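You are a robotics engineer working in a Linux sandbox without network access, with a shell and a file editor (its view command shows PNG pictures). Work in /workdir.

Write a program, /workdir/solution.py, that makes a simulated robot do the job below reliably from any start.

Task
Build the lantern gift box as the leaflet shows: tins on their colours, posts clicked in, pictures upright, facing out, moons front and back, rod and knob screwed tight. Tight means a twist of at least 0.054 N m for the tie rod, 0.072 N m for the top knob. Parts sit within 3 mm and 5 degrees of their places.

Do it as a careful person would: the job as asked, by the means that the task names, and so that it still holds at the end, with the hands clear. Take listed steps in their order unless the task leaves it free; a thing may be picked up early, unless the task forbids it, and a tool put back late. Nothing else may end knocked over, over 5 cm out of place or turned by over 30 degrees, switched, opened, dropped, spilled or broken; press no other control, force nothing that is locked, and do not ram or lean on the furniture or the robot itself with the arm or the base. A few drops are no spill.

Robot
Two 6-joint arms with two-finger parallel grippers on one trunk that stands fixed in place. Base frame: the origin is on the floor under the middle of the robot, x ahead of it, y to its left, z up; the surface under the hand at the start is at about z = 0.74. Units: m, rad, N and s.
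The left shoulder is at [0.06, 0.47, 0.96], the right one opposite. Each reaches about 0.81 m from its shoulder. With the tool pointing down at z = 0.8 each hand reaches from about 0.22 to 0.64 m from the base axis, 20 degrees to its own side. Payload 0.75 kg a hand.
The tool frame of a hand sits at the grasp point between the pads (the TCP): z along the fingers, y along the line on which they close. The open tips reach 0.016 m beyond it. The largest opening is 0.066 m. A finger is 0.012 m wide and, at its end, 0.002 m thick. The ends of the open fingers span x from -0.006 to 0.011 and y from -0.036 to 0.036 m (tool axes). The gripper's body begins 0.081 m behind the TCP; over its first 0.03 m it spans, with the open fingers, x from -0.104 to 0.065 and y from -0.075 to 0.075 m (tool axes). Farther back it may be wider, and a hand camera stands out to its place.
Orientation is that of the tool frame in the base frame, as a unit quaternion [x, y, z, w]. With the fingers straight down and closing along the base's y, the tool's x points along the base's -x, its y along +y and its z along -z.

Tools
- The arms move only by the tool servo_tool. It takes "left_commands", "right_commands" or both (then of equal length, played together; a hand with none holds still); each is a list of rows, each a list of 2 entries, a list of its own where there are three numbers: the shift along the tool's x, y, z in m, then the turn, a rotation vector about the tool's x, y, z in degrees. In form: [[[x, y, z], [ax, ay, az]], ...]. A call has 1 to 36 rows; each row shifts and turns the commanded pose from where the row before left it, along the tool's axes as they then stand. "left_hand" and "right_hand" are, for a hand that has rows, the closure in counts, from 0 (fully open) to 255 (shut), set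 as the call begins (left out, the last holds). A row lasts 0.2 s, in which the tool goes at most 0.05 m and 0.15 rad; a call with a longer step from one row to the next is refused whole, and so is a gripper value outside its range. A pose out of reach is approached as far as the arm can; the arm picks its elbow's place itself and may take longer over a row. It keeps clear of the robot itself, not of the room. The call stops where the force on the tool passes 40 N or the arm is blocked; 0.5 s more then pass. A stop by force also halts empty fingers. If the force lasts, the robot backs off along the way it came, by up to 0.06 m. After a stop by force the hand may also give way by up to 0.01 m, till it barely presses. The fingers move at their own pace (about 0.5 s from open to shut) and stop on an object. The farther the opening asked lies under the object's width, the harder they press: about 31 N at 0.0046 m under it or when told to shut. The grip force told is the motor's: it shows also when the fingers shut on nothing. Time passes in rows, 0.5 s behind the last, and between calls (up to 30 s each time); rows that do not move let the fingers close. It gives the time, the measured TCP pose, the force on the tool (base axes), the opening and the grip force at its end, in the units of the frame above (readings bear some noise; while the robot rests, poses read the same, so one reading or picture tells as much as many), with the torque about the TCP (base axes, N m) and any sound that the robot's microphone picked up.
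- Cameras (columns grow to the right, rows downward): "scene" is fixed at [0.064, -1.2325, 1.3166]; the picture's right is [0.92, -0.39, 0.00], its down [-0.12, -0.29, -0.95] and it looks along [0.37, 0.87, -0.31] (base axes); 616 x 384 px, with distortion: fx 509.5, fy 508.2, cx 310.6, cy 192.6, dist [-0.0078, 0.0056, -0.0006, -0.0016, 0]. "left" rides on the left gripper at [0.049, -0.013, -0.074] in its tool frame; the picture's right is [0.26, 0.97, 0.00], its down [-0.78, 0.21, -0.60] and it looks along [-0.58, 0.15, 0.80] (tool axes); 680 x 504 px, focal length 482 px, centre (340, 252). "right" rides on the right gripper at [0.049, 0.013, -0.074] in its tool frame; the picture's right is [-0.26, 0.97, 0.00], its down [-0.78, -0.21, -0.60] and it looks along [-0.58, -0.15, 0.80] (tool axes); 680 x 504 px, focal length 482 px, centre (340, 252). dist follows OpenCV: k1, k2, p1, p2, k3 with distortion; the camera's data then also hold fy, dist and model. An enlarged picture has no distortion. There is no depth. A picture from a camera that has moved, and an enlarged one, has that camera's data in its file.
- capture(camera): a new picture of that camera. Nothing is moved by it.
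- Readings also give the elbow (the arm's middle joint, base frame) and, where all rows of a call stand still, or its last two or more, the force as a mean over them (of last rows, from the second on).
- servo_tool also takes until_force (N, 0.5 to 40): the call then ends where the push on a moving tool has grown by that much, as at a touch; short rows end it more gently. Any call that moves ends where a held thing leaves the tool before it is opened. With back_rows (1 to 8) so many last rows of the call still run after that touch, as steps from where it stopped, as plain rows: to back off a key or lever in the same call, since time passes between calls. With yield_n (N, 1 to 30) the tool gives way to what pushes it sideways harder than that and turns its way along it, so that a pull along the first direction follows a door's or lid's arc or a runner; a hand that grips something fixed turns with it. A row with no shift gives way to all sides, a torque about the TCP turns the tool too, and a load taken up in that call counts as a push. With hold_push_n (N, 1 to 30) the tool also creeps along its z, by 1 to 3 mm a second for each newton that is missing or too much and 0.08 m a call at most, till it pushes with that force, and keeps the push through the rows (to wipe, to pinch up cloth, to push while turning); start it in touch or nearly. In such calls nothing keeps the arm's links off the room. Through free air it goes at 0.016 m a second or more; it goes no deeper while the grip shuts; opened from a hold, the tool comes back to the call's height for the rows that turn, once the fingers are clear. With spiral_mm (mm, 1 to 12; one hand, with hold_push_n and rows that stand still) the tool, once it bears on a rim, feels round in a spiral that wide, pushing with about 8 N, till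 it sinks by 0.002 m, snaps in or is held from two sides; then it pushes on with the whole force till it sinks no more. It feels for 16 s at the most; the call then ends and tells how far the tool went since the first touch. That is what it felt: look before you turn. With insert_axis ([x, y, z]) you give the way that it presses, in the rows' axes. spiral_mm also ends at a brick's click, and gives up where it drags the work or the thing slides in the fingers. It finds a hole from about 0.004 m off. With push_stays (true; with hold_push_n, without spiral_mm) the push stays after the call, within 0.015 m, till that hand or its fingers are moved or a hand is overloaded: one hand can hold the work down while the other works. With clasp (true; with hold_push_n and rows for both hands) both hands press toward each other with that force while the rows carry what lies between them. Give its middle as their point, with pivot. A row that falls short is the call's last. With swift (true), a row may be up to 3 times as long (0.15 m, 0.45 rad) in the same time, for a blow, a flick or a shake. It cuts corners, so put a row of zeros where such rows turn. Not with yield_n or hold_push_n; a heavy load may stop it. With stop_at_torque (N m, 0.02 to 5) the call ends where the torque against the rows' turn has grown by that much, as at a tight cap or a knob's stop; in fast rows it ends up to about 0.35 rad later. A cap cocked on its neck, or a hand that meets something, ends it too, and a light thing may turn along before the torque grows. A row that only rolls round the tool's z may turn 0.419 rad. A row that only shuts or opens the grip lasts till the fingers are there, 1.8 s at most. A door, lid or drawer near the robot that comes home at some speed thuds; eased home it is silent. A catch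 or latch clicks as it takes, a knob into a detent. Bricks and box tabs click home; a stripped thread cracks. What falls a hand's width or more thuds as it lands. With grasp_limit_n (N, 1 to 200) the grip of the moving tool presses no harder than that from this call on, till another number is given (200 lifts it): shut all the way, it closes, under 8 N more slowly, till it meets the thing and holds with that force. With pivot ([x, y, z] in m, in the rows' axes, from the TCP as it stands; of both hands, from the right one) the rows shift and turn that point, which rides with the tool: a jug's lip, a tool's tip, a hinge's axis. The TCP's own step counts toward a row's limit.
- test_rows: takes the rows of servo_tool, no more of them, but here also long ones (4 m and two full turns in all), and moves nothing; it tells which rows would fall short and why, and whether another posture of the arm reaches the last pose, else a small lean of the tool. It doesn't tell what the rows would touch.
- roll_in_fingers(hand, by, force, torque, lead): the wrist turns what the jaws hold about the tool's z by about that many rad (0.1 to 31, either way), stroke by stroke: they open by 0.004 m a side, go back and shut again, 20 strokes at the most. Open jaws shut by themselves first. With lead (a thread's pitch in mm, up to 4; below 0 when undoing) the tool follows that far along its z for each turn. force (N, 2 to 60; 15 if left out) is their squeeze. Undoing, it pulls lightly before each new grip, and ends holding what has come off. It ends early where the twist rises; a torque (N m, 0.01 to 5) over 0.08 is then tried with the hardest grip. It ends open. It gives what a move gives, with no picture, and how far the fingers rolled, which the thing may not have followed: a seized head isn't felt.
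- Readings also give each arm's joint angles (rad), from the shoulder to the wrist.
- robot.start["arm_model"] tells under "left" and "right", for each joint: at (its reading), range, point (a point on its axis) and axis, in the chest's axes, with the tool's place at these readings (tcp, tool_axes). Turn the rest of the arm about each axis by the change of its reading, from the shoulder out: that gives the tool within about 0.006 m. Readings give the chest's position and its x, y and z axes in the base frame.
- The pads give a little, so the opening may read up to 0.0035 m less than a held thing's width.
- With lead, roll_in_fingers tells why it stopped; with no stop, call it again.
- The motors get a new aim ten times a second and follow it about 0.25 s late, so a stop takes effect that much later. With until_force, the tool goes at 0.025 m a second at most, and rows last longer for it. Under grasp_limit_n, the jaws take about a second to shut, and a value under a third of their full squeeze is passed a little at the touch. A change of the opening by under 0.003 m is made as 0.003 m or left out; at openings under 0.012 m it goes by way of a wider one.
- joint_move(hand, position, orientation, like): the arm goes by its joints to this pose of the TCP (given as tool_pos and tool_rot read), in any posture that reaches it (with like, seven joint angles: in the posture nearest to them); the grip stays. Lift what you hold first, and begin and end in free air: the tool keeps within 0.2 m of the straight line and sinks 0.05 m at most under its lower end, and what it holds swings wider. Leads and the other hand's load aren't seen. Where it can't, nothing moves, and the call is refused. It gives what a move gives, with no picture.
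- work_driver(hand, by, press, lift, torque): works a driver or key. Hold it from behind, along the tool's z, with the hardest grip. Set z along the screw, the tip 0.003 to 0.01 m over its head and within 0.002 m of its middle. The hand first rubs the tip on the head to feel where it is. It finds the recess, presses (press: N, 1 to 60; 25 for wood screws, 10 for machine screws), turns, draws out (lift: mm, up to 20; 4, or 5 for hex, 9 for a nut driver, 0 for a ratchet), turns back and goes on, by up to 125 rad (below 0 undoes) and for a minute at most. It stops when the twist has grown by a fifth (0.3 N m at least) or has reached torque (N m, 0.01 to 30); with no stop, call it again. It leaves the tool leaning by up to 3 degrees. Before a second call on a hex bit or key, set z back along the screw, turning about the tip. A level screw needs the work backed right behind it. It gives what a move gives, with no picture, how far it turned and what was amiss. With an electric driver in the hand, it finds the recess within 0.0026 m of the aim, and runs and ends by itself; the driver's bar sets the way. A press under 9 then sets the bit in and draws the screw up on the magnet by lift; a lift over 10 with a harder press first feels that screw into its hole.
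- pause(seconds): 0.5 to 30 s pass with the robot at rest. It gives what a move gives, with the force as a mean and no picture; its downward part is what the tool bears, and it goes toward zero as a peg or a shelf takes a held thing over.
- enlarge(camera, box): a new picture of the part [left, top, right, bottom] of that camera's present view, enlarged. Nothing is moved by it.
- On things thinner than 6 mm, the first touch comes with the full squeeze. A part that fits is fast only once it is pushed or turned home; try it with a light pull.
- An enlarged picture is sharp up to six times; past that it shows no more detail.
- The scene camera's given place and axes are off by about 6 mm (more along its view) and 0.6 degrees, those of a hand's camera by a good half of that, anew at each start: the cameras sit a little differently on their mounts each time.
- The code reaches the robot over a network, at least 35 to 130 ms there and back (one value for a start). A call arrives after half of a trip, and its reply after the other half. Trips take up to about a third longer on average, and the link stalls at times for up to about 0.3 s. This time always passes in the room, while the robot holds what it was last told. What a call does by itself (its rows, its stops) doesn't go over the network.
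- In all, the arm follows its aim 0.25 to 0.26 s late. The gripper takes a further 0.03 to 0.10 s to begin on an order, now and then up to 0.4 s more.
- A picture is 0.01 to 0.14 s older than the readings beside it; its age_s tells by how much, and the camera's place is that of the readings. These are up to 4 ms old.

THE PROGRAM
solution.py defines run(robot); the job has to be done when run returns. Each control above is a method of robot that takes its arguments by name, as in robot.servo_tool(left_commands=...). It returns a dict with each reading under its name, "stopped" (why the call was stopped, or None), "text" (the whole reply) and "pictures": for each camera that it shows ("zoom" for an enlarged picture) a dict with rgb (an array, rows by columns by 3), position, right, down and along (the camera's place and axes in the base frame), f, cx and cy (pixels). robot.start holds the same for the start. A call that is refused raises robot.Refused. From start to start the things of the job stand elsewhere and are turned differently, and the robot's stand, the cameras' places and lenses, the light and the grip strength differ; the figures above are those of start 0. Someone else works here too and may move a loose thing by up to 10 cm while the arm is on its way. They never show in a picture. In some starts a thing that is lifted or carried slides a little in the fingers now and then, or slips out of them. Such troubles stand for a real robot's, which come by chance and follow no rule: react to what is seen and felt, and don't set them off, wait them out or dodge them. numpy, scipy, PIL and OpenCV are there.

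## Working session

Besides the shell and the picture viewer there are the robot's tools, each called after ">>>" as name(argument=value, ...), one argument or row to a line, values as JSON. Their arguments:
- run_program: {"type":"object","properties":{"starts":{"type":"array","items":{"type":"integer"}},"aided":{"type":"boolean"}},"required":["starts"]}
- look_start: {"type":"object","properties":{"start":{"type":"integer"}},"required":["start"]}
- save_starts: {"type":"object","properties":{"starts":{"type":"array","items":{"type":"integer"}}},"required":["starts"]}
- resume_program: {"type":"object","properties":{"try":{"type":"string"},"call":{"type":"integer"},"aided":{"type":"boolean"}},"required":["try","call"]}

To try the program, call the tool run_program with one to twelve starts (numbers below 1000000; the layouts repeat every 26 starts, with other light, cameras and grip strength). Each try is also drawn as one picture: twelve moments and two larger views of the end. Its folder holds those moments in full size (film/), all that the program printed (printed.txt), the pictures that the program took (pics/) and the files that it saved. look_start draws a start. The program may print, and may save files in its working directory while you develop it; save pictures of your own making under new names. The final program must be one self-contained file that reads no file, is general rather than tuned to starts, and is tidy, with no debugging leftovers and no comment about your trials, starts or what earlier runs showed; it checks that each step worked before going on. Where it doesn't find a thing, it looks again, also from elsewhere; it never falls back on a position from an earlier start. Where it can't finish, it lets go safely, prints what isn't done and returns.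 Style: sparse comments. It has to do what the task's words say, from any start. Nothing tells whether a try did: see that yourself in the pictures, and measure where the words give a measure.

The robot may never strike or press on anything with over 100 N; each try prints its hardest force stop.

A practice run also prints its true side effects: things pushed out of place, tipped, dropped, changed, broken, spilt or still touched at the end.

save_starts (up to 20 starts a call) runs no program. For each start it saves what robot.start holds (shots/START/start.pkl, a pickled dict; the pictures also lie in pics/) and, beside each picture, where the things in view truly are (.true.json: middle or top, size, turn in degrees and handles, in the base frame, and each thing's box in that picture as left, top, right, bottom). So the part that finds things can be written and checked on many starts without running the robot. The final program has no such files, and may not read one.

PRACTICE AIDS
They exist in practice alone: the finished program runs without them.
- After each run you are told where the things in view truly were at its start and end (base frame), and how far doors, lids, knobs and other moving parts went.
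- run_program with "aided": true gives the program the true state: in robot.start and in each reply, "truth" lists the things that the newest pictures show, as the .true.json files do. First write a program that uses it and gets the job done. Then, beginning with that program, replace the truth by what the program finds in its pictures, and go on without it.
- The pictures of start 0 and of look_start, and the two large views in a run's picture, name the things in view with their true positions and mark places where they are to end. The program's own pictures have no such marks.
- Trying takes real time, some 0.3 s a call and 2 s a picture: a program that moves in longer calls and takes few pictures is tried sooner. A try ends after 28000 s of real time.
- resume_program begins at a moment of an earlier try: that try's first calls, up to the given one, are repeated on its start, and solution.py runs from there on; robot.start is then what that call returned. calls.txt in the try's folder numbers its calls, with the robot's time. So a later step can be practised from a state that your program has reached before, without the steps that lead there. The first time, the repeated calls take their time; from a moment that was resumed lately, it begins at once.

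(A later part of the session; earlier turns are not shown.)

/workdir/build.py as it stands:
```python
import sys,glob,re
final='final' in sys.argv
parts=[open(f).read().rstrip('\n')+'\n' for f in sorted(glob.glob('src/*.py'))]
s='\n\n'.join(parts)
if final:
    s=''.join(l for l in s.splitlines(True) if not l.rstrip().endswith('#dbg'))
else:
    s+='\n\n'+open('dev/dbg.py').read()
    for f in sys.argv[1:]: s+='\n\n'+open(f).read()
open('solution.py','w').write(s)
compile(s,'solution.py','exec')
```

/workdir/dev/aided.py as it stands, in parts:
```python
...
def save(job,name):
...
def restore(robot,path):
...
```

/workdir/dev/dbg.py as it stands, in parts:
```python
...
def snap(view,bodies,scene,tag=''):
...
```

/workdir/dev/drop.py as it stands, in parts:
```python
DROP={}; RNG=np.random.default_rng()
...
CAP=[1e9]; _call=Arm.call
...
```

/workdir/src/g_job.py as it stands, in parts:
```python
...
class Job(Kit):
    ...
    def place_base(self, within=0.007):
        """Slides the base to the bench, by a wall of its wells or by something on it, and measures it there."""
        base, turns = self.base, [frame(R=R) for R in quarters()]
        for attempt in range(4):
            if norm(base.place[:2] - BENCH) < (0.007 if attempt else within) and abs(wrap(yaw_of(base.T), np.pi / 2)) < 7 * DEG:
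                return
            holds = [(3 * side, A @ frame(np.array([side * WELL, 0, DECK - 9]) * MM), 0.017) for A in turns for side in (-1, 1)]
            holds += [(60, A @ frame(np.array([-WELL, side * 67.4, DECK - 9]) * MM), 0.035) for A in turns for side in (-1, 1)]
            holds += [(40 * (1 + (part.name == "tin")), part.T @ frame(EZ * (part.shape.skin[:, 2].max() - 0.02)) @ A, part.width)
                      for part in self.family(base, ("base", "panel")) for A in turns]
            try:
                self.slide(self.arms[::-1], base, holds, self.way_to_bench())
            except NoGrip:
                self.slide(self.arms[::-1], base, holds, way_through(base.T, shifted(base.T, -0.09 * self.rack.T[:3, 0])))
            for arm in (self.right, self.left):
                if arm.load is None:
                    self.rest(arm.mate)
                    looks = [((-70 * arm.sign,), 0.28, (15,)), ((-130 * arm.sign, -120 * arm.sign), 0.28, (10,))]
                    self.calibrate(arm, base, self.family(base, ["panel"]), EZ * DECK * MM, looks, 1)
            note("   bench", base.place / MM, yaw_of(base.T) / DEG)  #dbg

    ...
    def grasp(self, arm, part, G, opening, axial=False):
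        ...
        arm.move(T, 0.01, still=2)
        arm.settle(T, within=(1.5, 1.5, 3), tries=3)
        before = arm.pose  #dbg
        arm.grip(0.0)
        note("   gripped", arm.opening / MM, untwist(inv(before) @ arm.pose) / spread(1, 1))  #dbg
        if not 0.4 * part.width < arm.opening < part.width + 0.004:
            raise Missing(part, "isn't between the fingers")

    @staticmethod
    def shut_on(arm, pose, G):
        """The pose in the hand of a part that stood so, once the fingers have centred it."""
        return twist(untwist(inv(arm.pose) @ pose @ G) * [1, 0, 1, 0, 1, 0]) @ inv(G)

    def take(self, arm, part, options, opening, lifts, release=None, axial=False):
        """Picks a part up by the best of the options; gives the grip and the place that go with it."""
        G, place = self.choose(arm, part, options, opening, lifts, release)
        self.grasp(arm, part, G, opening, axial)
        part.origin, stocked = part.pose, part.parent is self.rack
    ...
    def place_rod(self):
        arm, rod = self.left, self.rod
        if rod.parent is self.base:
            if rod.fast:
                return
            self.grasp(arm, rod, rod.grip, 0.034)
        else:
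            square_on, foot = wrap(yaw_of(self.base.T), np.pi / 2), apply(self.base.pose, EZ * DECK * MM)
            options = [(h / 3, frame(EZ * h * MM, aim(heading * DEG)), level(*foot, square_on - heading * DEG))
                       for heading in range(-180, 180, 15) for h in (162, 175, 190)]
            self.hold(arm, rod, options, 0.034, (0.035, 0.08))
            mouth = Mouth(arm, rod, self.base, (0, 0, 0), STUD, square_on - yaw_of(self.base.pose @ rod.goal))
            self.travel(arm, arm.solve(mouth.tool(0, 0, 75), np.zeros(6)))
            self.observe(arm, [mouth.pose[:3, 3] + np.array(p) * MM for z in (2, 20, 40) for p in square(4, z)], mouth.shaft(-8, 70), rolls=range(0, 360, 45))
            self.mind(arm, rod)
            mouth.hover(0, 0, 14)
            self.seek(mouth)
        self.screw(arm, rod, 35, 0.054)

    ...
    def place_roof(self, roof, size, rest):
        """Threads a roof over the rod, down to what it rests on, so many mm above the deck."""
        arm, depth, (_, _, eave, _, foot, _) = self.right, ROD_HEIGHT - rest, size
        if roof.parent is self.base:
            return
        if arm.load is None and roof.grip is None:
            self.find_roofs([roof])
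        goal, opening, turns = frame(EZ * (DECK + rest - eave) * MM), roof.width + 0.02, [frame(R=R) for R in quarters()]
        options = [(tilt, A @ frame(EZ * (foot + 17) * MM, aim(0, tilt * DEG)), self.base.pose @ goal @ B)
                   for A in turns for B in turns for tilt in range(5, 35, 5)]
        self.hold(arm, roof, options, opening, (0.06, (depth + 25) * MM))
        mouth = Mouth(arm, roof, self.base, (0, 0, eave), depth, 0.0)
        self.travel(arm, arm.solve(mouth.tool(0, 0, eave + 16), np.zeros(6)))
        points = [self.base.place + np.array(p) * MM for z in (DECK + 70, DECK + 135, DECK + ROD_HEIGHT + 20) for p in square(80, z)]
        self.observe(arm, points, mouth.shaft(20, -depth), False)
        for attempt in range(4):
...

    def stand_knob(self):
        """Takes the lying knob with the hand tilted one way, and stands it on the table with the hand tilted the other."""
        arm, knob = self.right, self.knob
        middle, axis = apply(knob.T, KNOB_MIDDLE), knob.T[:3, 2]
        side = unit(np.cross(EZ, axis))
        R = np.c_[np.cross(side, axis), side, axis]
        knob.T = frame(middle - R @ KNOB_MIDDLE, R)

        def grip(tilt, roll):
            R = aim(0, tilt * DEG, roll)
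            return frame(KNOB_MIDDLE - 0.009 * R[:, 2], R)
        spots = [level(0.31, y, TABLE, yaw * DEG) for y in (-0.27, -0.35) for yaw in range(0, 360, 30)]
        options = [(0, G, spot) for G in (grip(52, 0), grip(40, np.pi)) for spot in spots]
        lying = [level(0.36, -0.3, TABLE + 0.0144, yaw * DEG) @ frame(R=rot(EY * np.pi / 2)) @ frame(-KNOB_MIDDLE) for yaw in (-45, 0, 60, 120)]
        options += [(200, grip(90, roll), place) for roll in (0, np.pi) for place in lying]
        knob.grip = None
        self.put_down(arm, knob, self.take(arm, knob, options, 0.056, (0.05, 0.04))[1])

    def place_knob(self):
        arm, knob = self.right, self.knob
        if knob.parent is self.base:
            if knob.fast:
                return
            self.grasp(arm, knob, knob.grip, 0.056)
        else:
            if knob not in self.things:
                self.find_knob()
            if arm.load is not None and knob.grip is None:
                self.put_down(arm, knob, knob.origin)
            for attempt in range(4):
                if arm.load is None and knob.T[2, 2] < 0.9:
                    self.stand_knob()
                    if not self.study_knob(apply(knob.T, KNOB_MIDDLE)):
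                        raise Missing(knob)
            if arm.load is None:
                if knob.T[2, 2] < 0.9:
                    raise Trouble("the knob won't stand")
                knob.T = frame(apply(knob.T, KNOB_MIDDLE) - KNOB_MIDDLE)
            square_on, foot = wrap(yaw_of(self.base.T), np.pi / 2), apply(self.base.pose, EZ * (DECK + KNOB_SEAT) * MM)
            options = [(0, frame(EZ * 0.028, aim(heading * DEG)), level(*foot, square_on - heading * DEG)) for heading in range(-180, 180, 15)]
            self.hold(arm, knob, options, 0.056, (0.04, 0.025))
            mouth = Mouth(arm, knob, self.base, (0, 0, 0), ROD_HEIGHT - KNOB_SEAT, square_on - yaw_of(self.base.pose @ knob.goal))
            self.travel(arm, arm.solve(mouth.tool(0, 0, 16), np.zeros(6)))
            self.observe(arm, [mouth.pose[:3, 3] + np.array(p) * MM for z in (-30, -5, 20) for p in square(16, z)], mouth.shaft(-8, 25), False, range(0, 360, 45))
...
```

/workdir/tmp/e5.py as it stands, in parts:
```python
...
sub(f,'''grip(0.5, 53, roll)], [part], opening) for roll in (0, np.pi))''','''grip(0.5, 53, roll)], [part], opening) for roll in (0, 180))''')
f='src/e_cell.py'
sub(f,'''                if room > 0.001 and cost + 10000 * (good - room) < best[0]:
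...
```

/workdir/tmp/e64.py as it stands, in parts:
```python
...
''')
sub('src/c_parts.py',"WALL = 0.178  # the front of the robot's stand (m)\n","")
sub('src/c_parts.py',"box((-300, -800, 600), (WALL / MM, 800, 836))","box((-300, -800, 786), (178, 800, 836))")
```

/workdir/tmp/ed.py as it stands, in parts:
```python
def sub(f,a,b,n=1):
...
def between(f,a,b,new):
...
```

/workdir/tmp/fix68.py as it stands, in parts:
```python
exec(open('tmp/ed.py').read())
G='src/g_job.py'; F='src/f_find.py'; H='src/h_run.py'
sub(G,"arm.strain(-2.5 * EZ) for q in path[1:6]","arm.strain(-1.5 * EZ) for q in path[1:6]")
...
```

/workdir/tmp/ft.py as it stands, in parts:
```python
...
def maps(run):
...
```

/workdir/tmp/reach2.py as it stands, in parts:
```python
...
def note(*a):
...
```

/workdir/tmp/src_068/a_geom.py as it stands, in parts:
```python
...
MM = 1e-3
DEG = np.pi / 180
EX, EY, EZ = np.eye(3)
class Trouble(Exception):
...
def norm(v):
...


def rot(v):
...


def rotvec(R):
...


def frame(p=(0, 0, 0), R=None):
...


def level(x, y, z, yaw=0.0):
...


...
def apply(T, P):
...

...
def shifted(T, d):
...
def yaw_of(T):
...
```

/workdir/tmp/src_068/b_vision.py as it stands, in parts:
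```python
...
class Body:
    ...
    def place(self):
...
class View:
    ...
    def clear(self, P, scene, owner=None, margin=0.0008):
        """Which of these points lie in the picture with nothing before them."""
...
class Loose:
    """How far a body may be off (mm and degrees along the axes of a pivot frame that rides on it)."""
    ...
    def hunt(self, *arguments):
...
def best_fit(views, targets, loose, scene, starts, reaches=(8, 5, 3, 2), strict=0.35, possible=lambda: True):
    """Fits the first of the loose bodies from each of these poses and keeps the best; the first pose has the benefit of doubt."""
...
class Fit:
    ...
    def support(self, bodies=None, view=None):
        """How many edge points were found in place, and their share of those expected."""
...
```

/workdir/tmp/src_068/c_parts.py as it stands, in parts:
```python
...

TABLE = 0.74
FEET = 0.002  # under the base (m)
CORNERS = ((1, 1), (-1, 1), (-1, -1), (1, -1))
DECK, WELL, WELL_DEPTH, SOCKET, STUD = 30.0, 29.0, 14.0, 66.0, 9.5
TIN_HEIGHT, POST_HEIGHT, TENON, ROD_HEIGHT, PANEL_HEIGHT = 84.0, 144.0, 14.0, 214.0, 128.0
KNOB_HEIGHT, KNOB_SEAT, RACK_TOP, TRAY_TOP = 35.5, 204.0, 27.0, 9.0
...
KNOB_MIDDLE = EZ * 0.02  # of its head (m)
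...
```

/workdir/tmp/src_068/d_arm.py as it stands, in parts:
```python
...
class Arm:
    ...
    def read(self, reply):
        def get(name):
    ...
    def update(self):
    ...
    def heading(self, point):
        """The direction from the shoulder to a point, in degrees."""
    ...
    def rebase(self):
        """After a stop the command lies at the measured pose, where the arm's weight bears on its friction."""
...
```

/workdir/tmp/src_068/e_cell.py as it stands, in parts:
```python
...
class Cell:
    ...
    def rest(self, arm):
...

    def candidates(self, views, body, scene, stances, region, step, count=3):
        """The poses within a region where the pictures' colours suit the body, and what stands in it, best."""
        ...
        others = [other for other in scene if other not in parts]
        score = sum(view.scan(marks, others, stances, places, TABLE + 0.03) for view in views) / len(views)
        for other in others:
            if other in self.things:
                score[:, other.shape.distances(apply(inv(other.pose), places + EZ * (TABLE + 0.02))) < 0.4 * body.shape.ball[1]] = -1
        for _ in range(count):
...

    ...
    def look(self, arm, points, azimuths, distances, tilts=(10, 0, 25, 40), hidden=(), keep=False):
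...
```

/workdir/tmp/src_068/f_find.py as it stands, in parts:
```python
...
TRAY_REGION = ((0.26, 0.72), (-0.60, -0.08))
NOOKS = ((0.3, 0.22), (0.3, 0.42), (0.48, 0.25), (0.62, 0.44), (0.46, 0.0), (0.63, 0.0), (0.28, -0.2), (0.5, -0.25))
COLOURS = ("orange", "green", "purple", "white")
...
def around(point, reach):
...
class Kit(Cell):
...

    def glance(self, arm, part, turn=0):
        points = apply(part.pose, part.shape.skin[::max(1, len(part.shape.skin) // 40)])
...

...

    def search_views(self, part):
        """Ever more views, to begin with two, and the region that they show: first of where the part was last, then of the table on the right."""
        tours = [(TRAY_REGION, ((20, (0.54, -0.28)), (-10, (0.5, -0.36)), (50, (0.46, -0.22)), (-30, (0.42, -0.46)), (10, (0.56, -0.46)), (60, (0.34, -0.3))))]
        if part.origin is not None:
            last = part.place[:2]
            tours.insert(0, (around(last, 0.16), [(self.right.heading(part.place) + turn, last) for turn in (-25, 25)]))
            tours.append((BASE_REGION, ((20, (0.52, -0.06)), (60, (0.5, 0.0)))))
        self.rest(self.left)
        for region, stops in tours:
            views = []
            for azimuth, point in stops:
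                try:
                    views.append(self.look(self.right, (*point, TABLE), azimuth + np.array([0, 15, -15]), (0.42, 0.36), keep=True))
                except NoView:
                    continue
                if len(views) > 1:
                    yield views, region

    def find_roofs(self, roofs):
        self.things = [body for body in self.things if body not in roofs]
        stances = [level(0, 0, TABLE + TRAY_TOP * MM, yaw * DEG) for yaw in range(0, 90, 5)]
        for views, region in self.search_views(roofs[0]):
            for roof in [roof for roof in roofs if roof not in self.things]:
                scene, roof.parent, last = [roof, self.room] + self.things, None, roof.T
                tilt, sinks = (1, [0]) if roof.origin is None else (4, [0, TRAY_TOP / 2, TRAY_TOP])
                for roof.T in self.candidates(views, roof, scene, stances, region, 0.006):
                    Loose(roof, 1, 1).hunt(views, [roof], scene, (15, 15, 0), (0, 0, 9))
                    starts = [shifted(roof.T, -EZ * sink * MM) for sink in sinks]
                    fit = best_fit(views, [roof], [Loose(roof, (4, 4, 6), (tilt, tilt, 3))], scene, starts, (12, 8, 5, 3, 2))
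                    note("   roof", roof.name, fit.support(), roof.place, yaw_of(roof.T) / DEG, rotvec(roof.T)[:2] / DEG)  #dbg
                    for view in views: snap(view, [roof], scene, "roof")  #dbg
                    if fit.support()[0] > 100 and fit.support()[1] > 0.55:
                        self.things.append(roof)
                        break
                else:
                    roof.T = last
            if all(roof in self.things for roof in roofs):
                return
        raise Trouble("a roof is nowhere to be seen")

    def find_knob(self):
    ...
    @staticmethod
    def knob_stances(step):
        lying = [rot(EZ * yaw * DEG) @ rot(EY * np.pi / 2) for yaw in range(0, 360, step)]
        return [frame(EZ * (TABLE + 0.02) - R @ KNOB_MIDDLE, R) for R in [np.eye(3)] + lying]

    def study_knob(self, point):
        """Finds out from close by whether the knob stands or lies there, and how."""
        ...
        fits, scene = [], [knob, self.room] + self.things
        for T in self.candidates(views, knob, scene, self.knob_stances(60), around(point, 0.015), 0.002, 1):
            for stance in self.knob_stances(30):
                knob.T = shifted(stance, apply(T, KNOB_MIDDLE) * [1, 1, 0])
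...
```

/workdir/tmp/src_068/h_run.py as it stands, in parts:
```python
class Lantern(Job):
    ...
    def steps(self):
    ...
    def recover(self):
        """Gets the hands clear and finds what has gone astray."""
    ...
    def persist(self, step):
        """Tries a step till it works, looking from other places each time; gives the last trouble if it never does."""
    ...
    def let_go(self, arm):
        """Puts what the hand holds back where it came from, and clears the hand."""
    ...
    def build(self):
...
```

```bash
cd /workdir && sed -i 's/DECK - 9\]) \* MM), 0.035)/DECK - 9]) * MM), 0.037)/' src/g_job.py && python - <<'E'
exec(open('/workdir/tmp/ft.py').read().split("if __name__")[0])
P,R=maps('068_start129')
print([P[c] for c in P if 686<=c<=699])
os.system('cd /workdir && python tmp/mm.py 2 1 '+' '.join(P[c] for c in P if 686<=c<=699))
E
cd /workdir; grep -n "def scan" -B2 -A22 src/b_vision.py; grep -n "def unhidden" -A22 src/b_vision.py
```

```text
['/workdir/runs/068_start129/pics/753_right.png', '/workdir/runs/068_start129/pics/755_right.png', '/workdir/runs/068_start129/pics/757_right.png', '/workdir/runs/068_start129/pics/759_right.png']
277-        return cv2.GaussianBlur(2 * self.tints[colour] - 1, (0, 0), blur)
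278-
279:    def scan(self, marks, scene, stances, places, height):
280-        """How well colour marks agree with the picture for each stance moved to each place; what is hidden doesn't count."""
281-        free = self.unhidden(scene, height)
282-        score = np.zeros((len(stances), len(places)))
283-        for colour, P, weight in marks:
284-            vote = weight * free * self.vote(colour)
285-            for k, T in enumerate(stances):
286-                score[k] += self.sample(self.project(apply(T, P) + places[:, None]), vote).sum(1)
287-        return score / sum(abs(weight) * len(P) for _, P, weight in marks)
288-
289-    def clear(self, P, scene, owner=None, margin=0.0008):
290-        """Which of these points lie in the picture with nothing before them."""
291-        free = self.inside(self.project(P))
292-        for body in [*self.blockers, *scene]:
293-            i = np.flatnonzero(free)
294-            if len(i) and body.shape is not None:
295-                back = inv(body.pose)
296-                free[i] = ~body.shape.hides(apply(back, self.camera.place), apply(back, P[i]),
297-                                            -0.00015 if body is owner else margin)
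298-        return free
299-
300-    def edges(self, body, scene, spacing=4.0):
301-        """The body's visible edges: points in its own frame, outward picture normals, contrasts."""
268:    def unhidden(self, scene, height):
269-        """The pixels in which nothing known stands before this height."""
270-        rows, columns = np.mgrid[4:self.size[1]:8, 4:self.size[0]:8]
271-        free = self.clear(self.onto(np.c_[columns.ravel(), rows.ravel()], height), scene, margin=0.002)
272-        free = cv2.resize(free.reshape(rows.shape).astype(np.float32), tuple(self.size))
273-        free[[0, -1]] = free[:, [0, -1]] = 0
274-        return free
275-
276-    def vote(self, colour, blur=2.5):
277-        return cv2.GaussianBlur(2 * self.tints[colour] - 1, (0, 0), blur)
278-
279-    def scan(self, marks, scene, stances, places, height):
280-        """How well colour marks agree with the picture for each stance moved to each place; what is hidden doesn't count."""
281-        free = self.unhidden(scene, height)
282-        score = np.zeros((len(stances), len(places)))
283-        for colour, P, weight in marks:
284-            vote = weight * free * self.vote(colour)
285-            for k, T in enumerate(stances):
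286-                score[k] += self.sample(self.project(apply(T, P) + places[:, None]), vote).sum(1)
287-        return score / sum(abs(weight) * len(P) for _, P, weight in marks)
288-
289-    def clear(self, P, scene, owner=None, margin=0.0008):
290-        """Which of these points lie in the picture with nothing before them."""
```

View /workdir/tmp/m.png

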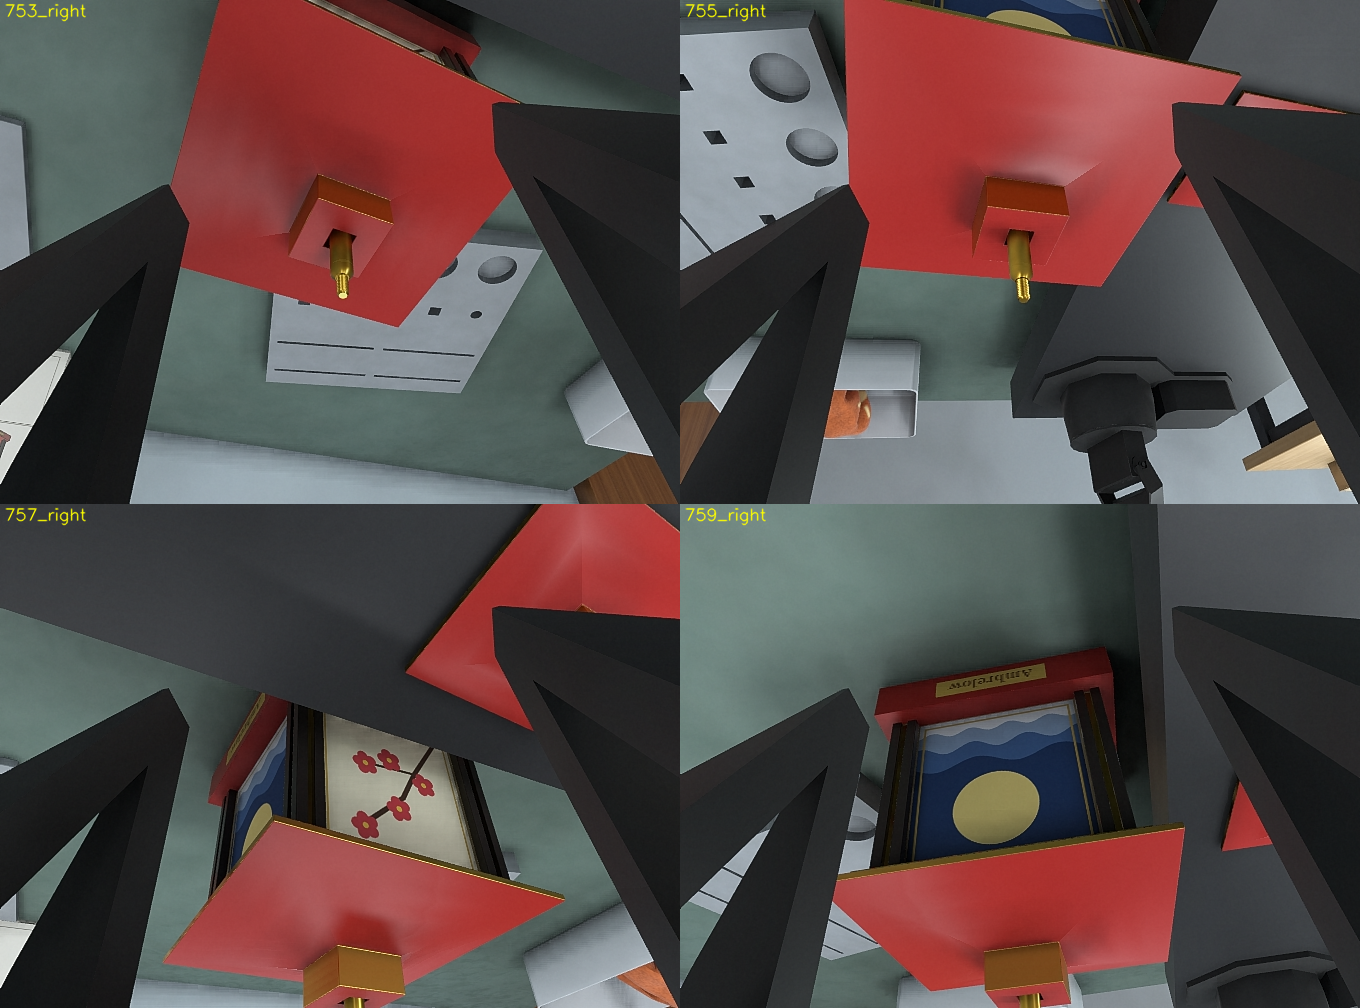

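```bash
cd /workdir && python - <<'E'
exec(open('tmp/ed.py').read())
G='src/g_job.py'; F='src/f_find.py'; E='src/e_cell.py'; C='src/c_parts.py'
sub(C,"TABLE = 0.74\n","TABLE, STAND = 0.74, 0.833\n")
sub(E,"def candidates(self, views, body, scene, stances, region, step, count=3):","def candidates(self, views, body, scene, stances, region, step, count=3, floor=TABLE):")
sub(E,"stances, places, TABLE + 0.03)","stances, places, floor + 0.03)")
sub(E,"places + EZ * (TABLE + 0.02)))","places + EZ * (floor + 0.02)))")
between(F,"    def search_views(self, part):","    @staticmethod\n    def knob_stances",'''    def search_views(self, part):
        """Ever more views, to begin with two, with the region and the floor that they show: of the tray and, for a fallen part, all around."""
        def toward(arm, point, floor=TABLE):
            point = np.r_[point, floor]
            return arm, around(point, 0.16), floor, [(arm.heading(point) + turn, point[:2]) for turn in (-25, 25)]
        tours = [(self.right, TRAY_REGION, TABLE, TRAY_VIEWS)]
        if part.origin is not None:
            tours = [toward(self.right, part.place[:2])] * (norm((part.place - self.base.place)[:2]) > 0.1) + tours
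            tours += [toward(self.right, (0.5, -0.04)), toward(self.right, (0.06, 0.0), STAND), toward(self.left, (0.33, 0.24))]
        for arm, region, floor, stops in tours:
            self.rest(arm.mate)
            views = []
            for azimuth, point in stops:
                try:
                    views.append(self.look(arm, (*point, floor), azimuth + np.array([0, 15, -15]), (0.42, 0.36), keep=True))
                except NoView:
                    continue
                if len(views) > 1:
                    yield views, region, floor

    def find_roofs(self, roofs):
        self.things = [body for body in self.things if body not in roofs]
        for views, region, floor in self.search_views(roofs[0]):
            stances = [level(0, 0, floor + TRAY_TOP * MM, yaw * DEG) for yaw in range(0, 90, 5)]
            for roof in [roof for roof in roofs if roof not in self.things]:
                scene, roof.parent, last = [roof, self.room] + self.things, None, roof.T
                tilt, sinks = (1, [0]) if roof.origin is None else (4, [0, TRAY_TOP / 2, TRAY_TOP])
                for roof.T in self.candidates(views, roof, scene, stances, region, 0.006, 3, floor):
                    Loose(roof, 1, 1).hunt(views, [roof], scene, (15, 15, 0), (0, 0, 9))
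                    starts = [shifted(roof.T, -EZ * sink * MM) for sink in sinks]
                    fit = best_fit(views, [roof], [Loose(roof, (4, 4, 6), (tilt, tilt, 3))], scene, starts, (12, 8, 5, 3, 2))
                    note("   roof", roof.name, fit.support(), roof.place, yaw_of(roof.T) / DEG, rotvec(roof.T)[:2] / DEG)  #dbg
                    for view in views: snap(view, [roof], scene, "roof")  #dbg
                    if fit.support()[0] > 100 and fit.support()[1] > 0.55:
                        self.things.append(roof)
                        break
                else:
                    roof.T = last
            if all(roof in self.things for roof in roofs):
                return
        raise Trouble("a roof is nowhere to be seen")

    def find_knob(self):
        knob, stances = self.knob, self.knob_stances(60)
        self.things = [body for body in self.things if body is not knob]
        knob.parent = None
        for views, region, floor in self.search_views(knob):
            for T in self.candidates(views, knob, [self.room] + self.things, stances, region, 0.005, 2) if floor == TABLE else ():
                if self.study_knob(apply(T, KNOB_MIDDLE)):
                    return
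        raise Trouble("the knob is nowhere to be seen")

''')
sub(F,"NOOKS = (","TRAY_VIEWS = ((20, (0.54, -0.28)), (-10, (0.5, -0.36)), (50, (0.46, -0.22)), (-30, (0.42, -0.46)), (10, (0.56, -0.46)), (60, (0.34, -0.3)))\nNOOKS = (")
sub(G,'''        arm, depth, (_, _, eave, _, foot, _) = self.right, ROD_HEIGHT - rest, size
        if roof.parent is self.base:
            return
        if arm.load is None and roof.grip is None:
            self.find_roofs([roof])
''','''        depth, (_, _, eave, _, foot, _) = ROD_HEIGHT - rest, size
        if roof.parent is self.base:
            return
        if roof.origin is None:
            self.find_roofs([roof])
        arm = self.hand_for(roof)
''')
sub(F,'''    def glance(self''','''    def hand_for(self, part):
        """The hand that holds a roof or the knob, or else the one on whose side it is."""
        return next((arm for arm in self.arms if arm.load is part), self.left if part.place[1] > 0.1 else self.right)

    def glance(self''')
E
grep -n "origin" src/*.py | cut -c1-170
```

```text
src/b_vision.py:221:        self.grip = self.goal = self.origin = None
src/f_find.py:313:        if part.origin is not None:
src/f_find.py:333:                tilt, sinks = (1, [0]) if roof.origin is None else (4, [0, TRAY_TOP / 2, TRAY_TOP])
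src/g_job.py:218:        part.origin, stocked = part.pose, part.parent is self.rack
src/g_job.py:219:        part.parent, part.T, arm.load = arm.hand, self.shut_on(arm, part.origin, G), part
src/g_job.py:238:                self.put_down(arm, part, part.origin)
src/g_job.py:296:        spots = [level(x, y, TABLE, yaw * DEG) for x, y in SPOTS for yaw in range(-180, 180, 30)] if arm is self.left else [part.origin]
src/g_job.py:663:        panel.origin = hinge @ frame(0.0015 * EX, rot(-EY * slope * DEG)) @ frame(EX * length / 2, lying) @ frame(-panel.shape.core)
src/g_job.py:664:        G = inv(panel.origin) @ tool(side, -0.014, slope) @ frame(EY * side * opening / 2)
src/g_job.py:665:        panel.parent, panel.T, arm.load = arm.hand, self.shut_on(arm, panel.origin, G), panel
src/g_job.py:729:        if roof.origin is None:
src/g_job.py:795:                self.put_down(arm, knob, knob.origin)
src/h_run.py:56:            self.put_down(arm, part, part.origin)
```

```bash
cd /workdir && python - <<'E'
exec(open('tmp/ed.py').read())
G='src/g_job.py'; F='src/f_find.py'
sub(F,'''        knob, stances = self.knob, self.knob_stances(60)
''','''        knob = self.knob
''')
sub(F,"self.things, stances, region, 0.005, 2) if floor == TABLE else ():","self.things, self.knob_stances(60, floor), region, 0.005, 2, floor):")
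sub(F,"def knob_stances(step):","def knob_stances(step, floor):")
sub(F,"frame(EZ * (TABLE + 0.02) - R @ KNOB_MIDDLE, R)","frame(EZ * (floor + 0.02) - R @ KNOB_MIDDLE, R)")
sub(F,'''        arm, knob = self.right, self.knob
        views =''','''        arm, knob, floor = self.hand_at(point), self.knob, STAND if point[2] > STAND else TABLE
        self.rest(arm.mate)
        views =''')
sub(F,"self.knob_stances(60), around(point, 0.015), 0.002, 1):","self.knob_stances(60, floor), around(point, 0.015), 0.002, 1, floor):")
sub(F,"self.knob_stances(30):","self.knob_stances(30, floor):")
sub(F,'''    def hand_for(self, part):
        """The hand that holds a roof or the knob, or else the one on whose side it is."""
        return next((arm for arm in self.arms if arm.load is part), self.left if part.place[1] > 0.1 else self.right)
''','''    def hand_at(self, point):
        """The hand for a roof or the knob: the one that holds it, or else the one on whose side it is."""
        return next((arm for arm in self.arms if arm.load), self.left if point[1] > 0.1 else self.right)
''')
sub(G,"arm = self.hand_for(roof)","arm = self.hand_at(roof.place)")
between(G,"    def stand_knob(self):","        middle, axis = apply(knob.T",'''    def stand_knob(self, arm):
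        """Takes the lying knob with the hand tilted one way, and stands it on the table with the hand tilted the other."""
        knob = self.knob
''')
sub(G,"spots = [level(0.31, y, TABLE, yaw * DEG) for y in (-0.27, -0.35) for yaw","spots = [level(0.31, arm.sign * y, TABLE, yaw * DEG) for y in (0.27, 0.35) for yaw")
sub(G,"lying = [level(0.36, -0.3, TABLE + 0.0144, yaw * DEG) @ frame(R=rot(EY * np.pi / 2)) @ frame(-KNOB_MIDDLE) for yaw in (-45, 0, 60, 120)]",
"lying = [level(0.35, arm.sign * 0.3, TABLE + 0.0144, arm.sign * yaw * DEG) @ frame(R=rot(EY * np.pi / 2)) @ frame(-KNOB_MIDDLE)\n                 for yaw in (45, 0, -60, -120)]")
sub(G,'''        arm, knob = self.right, self.knob
        if knob.parent is self.base:
            if knob.fast:
                return
            self.grasp(arm, knob, knob.grip, 0.056)
        else:
            if knob not in self.things:
                self.find_knob()
''','''        knob = self.knob
        if knob.fast:
            return
        if knob not in self.things:
            self.find_knob()
        arm = self.hand_at(knob.place)
        if knob.parent is self.base:
            self.grasp(arm, knob, knob.grip, 0.056)
        else:
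''')
sub(G,"self.stand_knob()","self.stand_knob(arm)")
sub(G,'''        if rod.parent is self.base:
            if rod.fast:
                return
''','''        if rod.fast:
            return
        if rod.parent is self.base:
''')
E
sed -n '/def stand_knob/,$p' src/g_job.py; python build.py dev/aided.py dev/full.py && time python dev/dry.py 3 6 2>&1 | tail
```

```text
    def stand_knob(self, arm):
        """Takes the lying knob with the hand tilted one way, and stands it on the table with the hand tilted the other."""
        knob = self.knob
        middle, axis = apply(knob.T, KNOB_MIDDLE), knob.T[:3, 2]
        side = unit(np.cross(EZ, axis))
        R = np.c_[np.cross(side, axis), side, axis]
        knob.T = frame(middle - R @ KNOB_MIDDLE, R)

        def grip(tilt, roll):
            R = aim(0, tilt * DEG, roll)
            return frame(KNOB_MIDDLE - 0.009 * R[:, 2], R)
        spots = [level(0.31, arm.sign * y, TABLE, yaw * DEG) for y in (0.27, 0.35) for yaw in range(0, 360, 30)]
        options = [(0, G, spot) for G in (grip(52, 0), grip(40, np.pi)) for spot in spots]
        lying = [level(0.35, arm.sign * 0.3, TABLE + 0.0144, arm.sign * yaw * DEG) @ frame(R=rot(EY * np.pi / 2)) @ frame(-KNOB_MIDDLE)
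                 for yaw in (45, 0, -60, -120)]
        options += [(200, grip(90, roll), place) for roll in (0, np.pi) for place in lying]
        knob.grip = None
        self.put_down(arm, knob, self.take(arm, knob, options, 0.056, (0.05, 0.04))[1])

    def place_knob(self):
        knob = self.knob
        if knob.fast:
            return
        if knob not in self.things:
            self.find_knob()
        arm = self.hand_at(knob.place)
        if knob.parent is self.base:
            self.grasp(arm, knob, knob.grip, 0.056)
        else:
            if arm.load is not None and knob.grip is None:
                self.put_down(arm, knob, knob.origin)
            for attempt in range(4):
                if arm.load is None and knob.T[2, 2] < 0.9:
                    self.stand_knob(arm)
                    if not self.study_knob(apply(knob.T, KNOB_MIDDLE)):
                        raise Missing(knob)
            if arm.load is None:
                if knob.T[2, 2] < 0.9:
                    raise Trouble("the knob won't stand")
                knob.T = frame(apply(knob.T, KNOB_MIDDLE) - KNOB_MIDDLE)
            square_on, foot = wrap(yaw_of(self.base.T), np.pi / 2), apply(self.base.pose, EZ * (DECK + KNOB_SEAT) * MM)
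            options = [(0, frame(EZ * 0.028, aim(heading * DEG)), level(*foot, square_on - heading * DEG)) for heading in range(-180, 180, 15)]
            self.hold(arm, knob, options, 0.056, (0.04, 0.025))
            mouth = Mouth(arm, knob, self.base, (0, 0, 0), ROD_HEIGHT - KNOB_SEAT, square_on - yaw_of(self.base.pose @ knob.goal))
            self.travel(arm, arm.solve(mouth.tool(0, 0, 16), np.zeros(6)))
            self.observe(arm, [mouth.pose[:3, 3] + np.array(p) * MM for z in (-30, -5, 20) for p in square(16, z)], mouth.shaft(-8, 25), False, range(0, 360, 45))
            self.seek(mouth)
        self.screw(arm, knob, 39, 0.072, 14)
3 done 21 791 62
6 done 21 820 43
real	1m46.867s
user	1m39.460s
sys	0m0.511s
```

```bash
cd /workdir && grep -E "SAVED" runs/068_start129/log.txt | tail -3; sed -n 683,690p runs/068_start129/calls.txt | cut -c1-150; cat > dev/e22.py <<'E'
@guarded
def run(robot):
    job=restore(robot,'/workdir/runs/068_start129/step18.pkl'); CALLS[0]=685
    for a in job.arms: a.read(robot.start)
    job.right.rebase()
    roof=job.roofs[1]; roof.origin=roof.pose; roof.goal=frame(EZ*(DECK+174-5.3)*MM); roof.T=frame((0.3,-0.02,1.0))
    job.astray=[roof]; job.recover(); job.build()
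E
python build.py dev/aided.py dev/res.py dev/e22.py && echo ok
```

```text
[589] SAVED step16 real 1074
[632] SAVED step17 real 1262
[671] SAVED step18 real 1387
683 1319.9 s servo_tool
684 1322.1 s servo_tool
685 1326.6 s servo_tool
686 1327.6 s servo_tool
687 1328.7 s servo_tool
688 1330.1 s servo_tool
689 1331.7 s servo_tool
690 1333.2 s servo_tool
ok
```

>>> resume_program(
  try="068_start129",
  call=685,
  aided=false,
)

```text
start 129: the program ran to its end; ended at 1856 s after 251 calls; force stops 0; side effects: none; picture: runs/070_start129/film.png
truly, at the start (base frame, m): lantern base middle [0.621, -0.116, 0.76], turned -13.0 degrees; tea tin middle [0.456, 0.126, 0.799], turned -89.0 degrees; tea tin middle [0.454, 0.262, 0.799], turned -89.0 degrees; tea tin middle [0.456, 0.058, 0.799], turned -89.0 degrees; tea tin middle [0.455, 0.194, 0.799], turned -89.0 degrees; moon panel middle [0.61, 0.23, 0.815], turned -89.0 degrees; blossom panel middle [0.611, 0.094, 0.815], turned -89.0 degrees; moon panel middle [0.672, 0.231, 0.815], turned -89.0 degrees; blossom panel middle [0.674, 0.095, 0.815], turned -89.0 degrees; large roof middle [0.64, -0.345, 0.775], turned -90.0 degrees; small roof middle [0.43, -0.325, 0.766], turned 100.0 degrees; corner post middle [0.53, 0.213, 0.825], turned -89.0 degrees; corner post middle [0.53, 0.161, 0.825], turned -89.0 degrees; corner post middle [0.531, 0.109, 0.825], turned -89.0 degrees; corner post middle [0.531, 0.057, 0.825], turned -89.0 degrees; tie rod middle [0.529, 0.265, 0.852], turned -89.0 degrees
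truly, at the end (base frame, m): lantern base middle [0.286, 0.006, 0.76], turned -4.0 degrees; moon panel middle [0.282, -0.06, 0.836], turned -4.0 degrees; moon panel middle [0.29, 0.072, 0.836], turned 176.0 degrees; blossom panel middle [0.221, 0.01, 0.836], turned -94.0 degrees; large roof middle [0.286, 0.006, 0.92], turned -4.0 degrees; small roof middle [0.285, 0.006, 0.958], turned 176.0 degrees; corner post middle [0.216, -0.056, 0.83], turned 86.0 degrees; corner post middle [0.348, -0.065, 0.83], turned -93.0 degrees; corner post middle [0.225, 0.076, 0.83], turned -94.0 degrees; corner post middle [0.357, 0.067, 0.83], turned -95.0 degrees; top knob middle [0.286, 0.005, 0.994], turned 85.0 degrees; orange t-shirt middle [0.471, 0.618, 0.776], its own corners (two of the hem, then the upper outer ends) [[0.475, 0.539, 0.745], [0.467, 0.611, 0.745], [0.569, 0.667, 0.745], [0.394, 0.563, 0.745]], the middle of its top edge [0.493, 0.702, 0.749], 20% lying open; garment tub middle [0.48, 0.615, 0.782], turned 0.0 degrees; roof board middle [0.575, -0.345, 0.747], turned -90.0 degrees
```

```bash
cd /workdir; grep -vE "settle|viewpoint|^ \[|push|turned" runs/070_start129/log.txt | cut -c1-180 | head -60
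```

```text
[688]     left servo_tool   left hand out of reach, approached as far as the arm can: row 20 (row 20: the arm is stretched; short by 0.003 m and 0.0 rad)
[695]    seated small roof (4, 0.01) [-0.21  0.18 -0.28 -0.02  0.08 -0.15] [ 0.01 -0.22  0.55 -0.15 -0.02 -0.12]
[697]    seated small roof (2, 0.01) [ 0.06 -0.14 -0.03 -0.06  0.1  -0.09] [-0.54 -0.48  0.77  0.05  0.02 -0.03]
[701]    candidate small roof 0.11 [ 0.43 -0.54  0.75] 45
[703]    candidate small roof 0.09 [ 0.43 -0.54  0.75] 45
[705]    candidate small roof 0.07 [ 0.29 -0.59  0.75] 30
[707]    candidate small roof 0.06 [ 0.29 -0.59  0.75] 30
[709]    candidate small roof 0.04 [ 0.29 -0.59  0.75] 30
[713]    candidate small roof 0.04 [0.34 0.12 0.75] 70
[717]    candidate small roof 0.86 [0.07 0.01 0.84] 85
[717]    roof small roof (325, 0.7420091324200914) [0.08 0.02 0.83] 86.26115651168136 [-0.05 -0.38]
[717] STEP 18 the small roof
[717]    choose small roof (11, 7.0, 36) pick z [ 0.01  0.09 -1.  ] at [ 0.  0. 38.]
[720]    confirm small roof (286, 0.9137380191693291) [-0.6  -1.48  0.04 -0.34 -0.09 -0.06]
[724]    gripped 30.8 [ 0.17 -0.06  0.25  0.1   0.1  -0.1 ]
[729]    watch small roof [(178, 0.97), (302, 0.99), (427, 0.77), (0, 0.0)] [6.6, 6.3, 6.3, 6.3, 6.3, 6.4] [-0.35  0.02 -0.12  0.1  -0.12 -0.1 ] [-0.   -0.4   0.01 -0.15 -0.01 -0.2
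[733]       slide [  0.29  -1.08 -28.64  -0.38  -0.1    0.05] [ 0.1 -1.  -5.2]
[734]       slide [  0.51  -0.19 -30.04  -0.16  -0.16   0.04] [ 6.7 11.2  2.6]
[736]    watch small roof [(135, 0.59), (260, 0.87), (292, 0.7), (40, 0.83)] [5.7, 5.4, 5.3, 5.4, 5.4, 5.3] [-0.65 -0.21  1.18 -0.73 -0.35 -0.13] [-0.94  0.17  0.96 -0.14  0.02  0.
[740]    watch small roof [(189, 0.84), (194, 0.66), (301, 0.74), (81, 0.82)] [6.4, 6.1, 6.1, 6.1, 6.1, 6.1] [ 0.43 -0.02 -1.06  0.47  0.16  0.11] [ 0.83  0.12 -0.62 -0.11  0.02  0
[740]    seen [ -0.31  -0.45 -39.87   0.35   0.48   0.23]
[744]    seated small roof (219, 0.88) [-0.64 -0.29  0.59  0.06 -0.06  0.32] [-0.52 -1.05  0.19 -0.02 -0.04 -0.13]
[744] SAVED step19 real 689
[744] STEP 19 the top knob
[749]    candidate knob 0.51 [ 0.48 -0.48  0.74] 0
[753]    candidate knob 0.99 [ 0.48 -0.49  0.74] 0
[753]    knob 161 0.8944444444444445 [ 0.48 -0.49  0.75] [ 0.33 -0.95  0.01] [161, 146, 67, 49, 46, 43, 43, 43, 42, 42, 40, 40, 38]
[753]    choose knob (18, 7.0, 37) pick z [-0.25  0.72 -0.65] at [-5.79  0.   26.89]
[756]    confirm knob (84, 0.8076923076923077) [ 0.14 -0.54  0.91 -0.42  0.11  0.  ]
[760]    gripped 26.599999999999998 [ 0.02  0.52  0.18 -0.06 -0.02  0.12]
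[766]    put [0.5  0.45 1.75] [1.32 0.63 2.84]
[773]    candidate knob 0.99 [ 0.31 -0.34  0.74] 0
[773]    knob 146 0.776595744680851 [ 0.31 -0.35  0.76] [0. 0. 1.] [146, 72, 61, 60, 59, 59, 53, 52, 46, 37, 29, 28, 26]
[773]    choose knob (17, 7.0, 22) pick z [ 0.  0. -1.] at [ 0.  0. 28.]
[776]    confirm knob (104, 0.9629629629629629) [-0.06  0.31 -0.23 -0.02  0.03  0.  ]
[781]    gripped 26.599999999999998 [ 0.01  0.39 -0.32 -0.   -0.04 -0.06]
[786]    watch knob [(37, 0.74), (91, 0.78), (552, 0.81), (248, 0.87)] [5.9, 5.6, 5.8, 5.6, 5.7, 4.7] [-0.08 -0.01  0.51  0.15 -1.22 -0.  ] [ 0.33  0.3   0.21 -0.03 -0.06  0.18]
[793]    watch knob [(38, 0.76), (102, 0.84), (549, 0.8), (220, 0.78)] [6.4, 6.1, 6.1, 6.1, 6.1, 6.1] [ 0.27  0.13 -0.12  0.47 -1.22 -0.  ] [-0.5  -0.77 -0.09 -0.07 -0.04 -0.11]
[793]    seen [-0.13  0.29 -4.18  0.41  1.36  0.15]
[914]    seated knob (44, 0.66) [ 0.23  0.36 -0.05 -0.14  0.05 -0.  ] [-0.09  1.16 -0.08 -0.01 -0.09 -0.28]
[914] SAVED step20 real 949
[914] STEP 20 putting the rack back
[914]    hold left [-74.2   68.    34.46] [ 0.17  0.   -0.98] 5 5
[918]    confirm rack (260, 1.0) [-0.51  1.6   0.48 -0.01 -0.18  0.03]
[921] pinch 0.0248 [-1.11  2.76  4.54]
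[922] dragged None [-9.89  2.44  3.62] [8.95 1.13 3.14] [-0.28 -1.25 -0.94]
[923] dragged None [-10.76   4.17   4.21] [ 4.03 -0.17  3.22] [-0.4  -1.3  -0.82]
[924] dragged None [-11.65   4.97   5.05] [-0.11 -0.4   3.02] [-0.52 -1.25 -0.44]
[930]    sight left rack 453 1.0 [-1.07 -1.15  0.1  -0.05 -0.1  -1.23]
[930]    rack at [524.98 158.53 740.59] 0.9482540108492475 for [526.42 158.28] 0.24227105168981433
[930] SAVED step21 real 965
[936] END real 968 [316.   0.] cpu 46
```

```bash
cd /workdir && cat > dev/e23.py <<'E'
@guarded
def run(robot):
    job=Lantern(robot); steps=job.steps()
    while job.done<21:
        K=job.done; note('STEP',K,steps[K][0]); c=CALLS[0]; CAP[0]=c+(420 if K in(12,19) else 320)
        if 13<=K<=16 and RNG.random()<.2: DROP.update(kind=RNG.choice(['lift','way','late'],p=(.15,.55,.3)))
        if 17<=K<=19 and RNG.random()<(.55,.8,1)[K-17]: DROP.update(kind=RNG.choice(['lift','way'],p=(.1,.9)),share=RNG.uniform(.3,.95))
        armed=dict(DROP)
        try: trouble=job.persist(steps[K][1])
        except Enough: trouble='capped'
        DROP.clear(); CAP[0]=1e9
        if armed or trouble: note('OUTCOME',steps[K][0],armed.get('kind'),trouble or 'ok',CALLS[0]-c)
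        if trouble:
            print(steps[K][0],trouble); save(job,f'fail{K}'); break
        job.done+=1; save(job,f'step{job.done}')
    for arm in job.arms: job.let_go(arm)
E
python build.py dev/aided.py dev/res.py dev/drop.py dev/e23.py && cp -r src tmp/src_071 && echo ok
```

```text
ok
```

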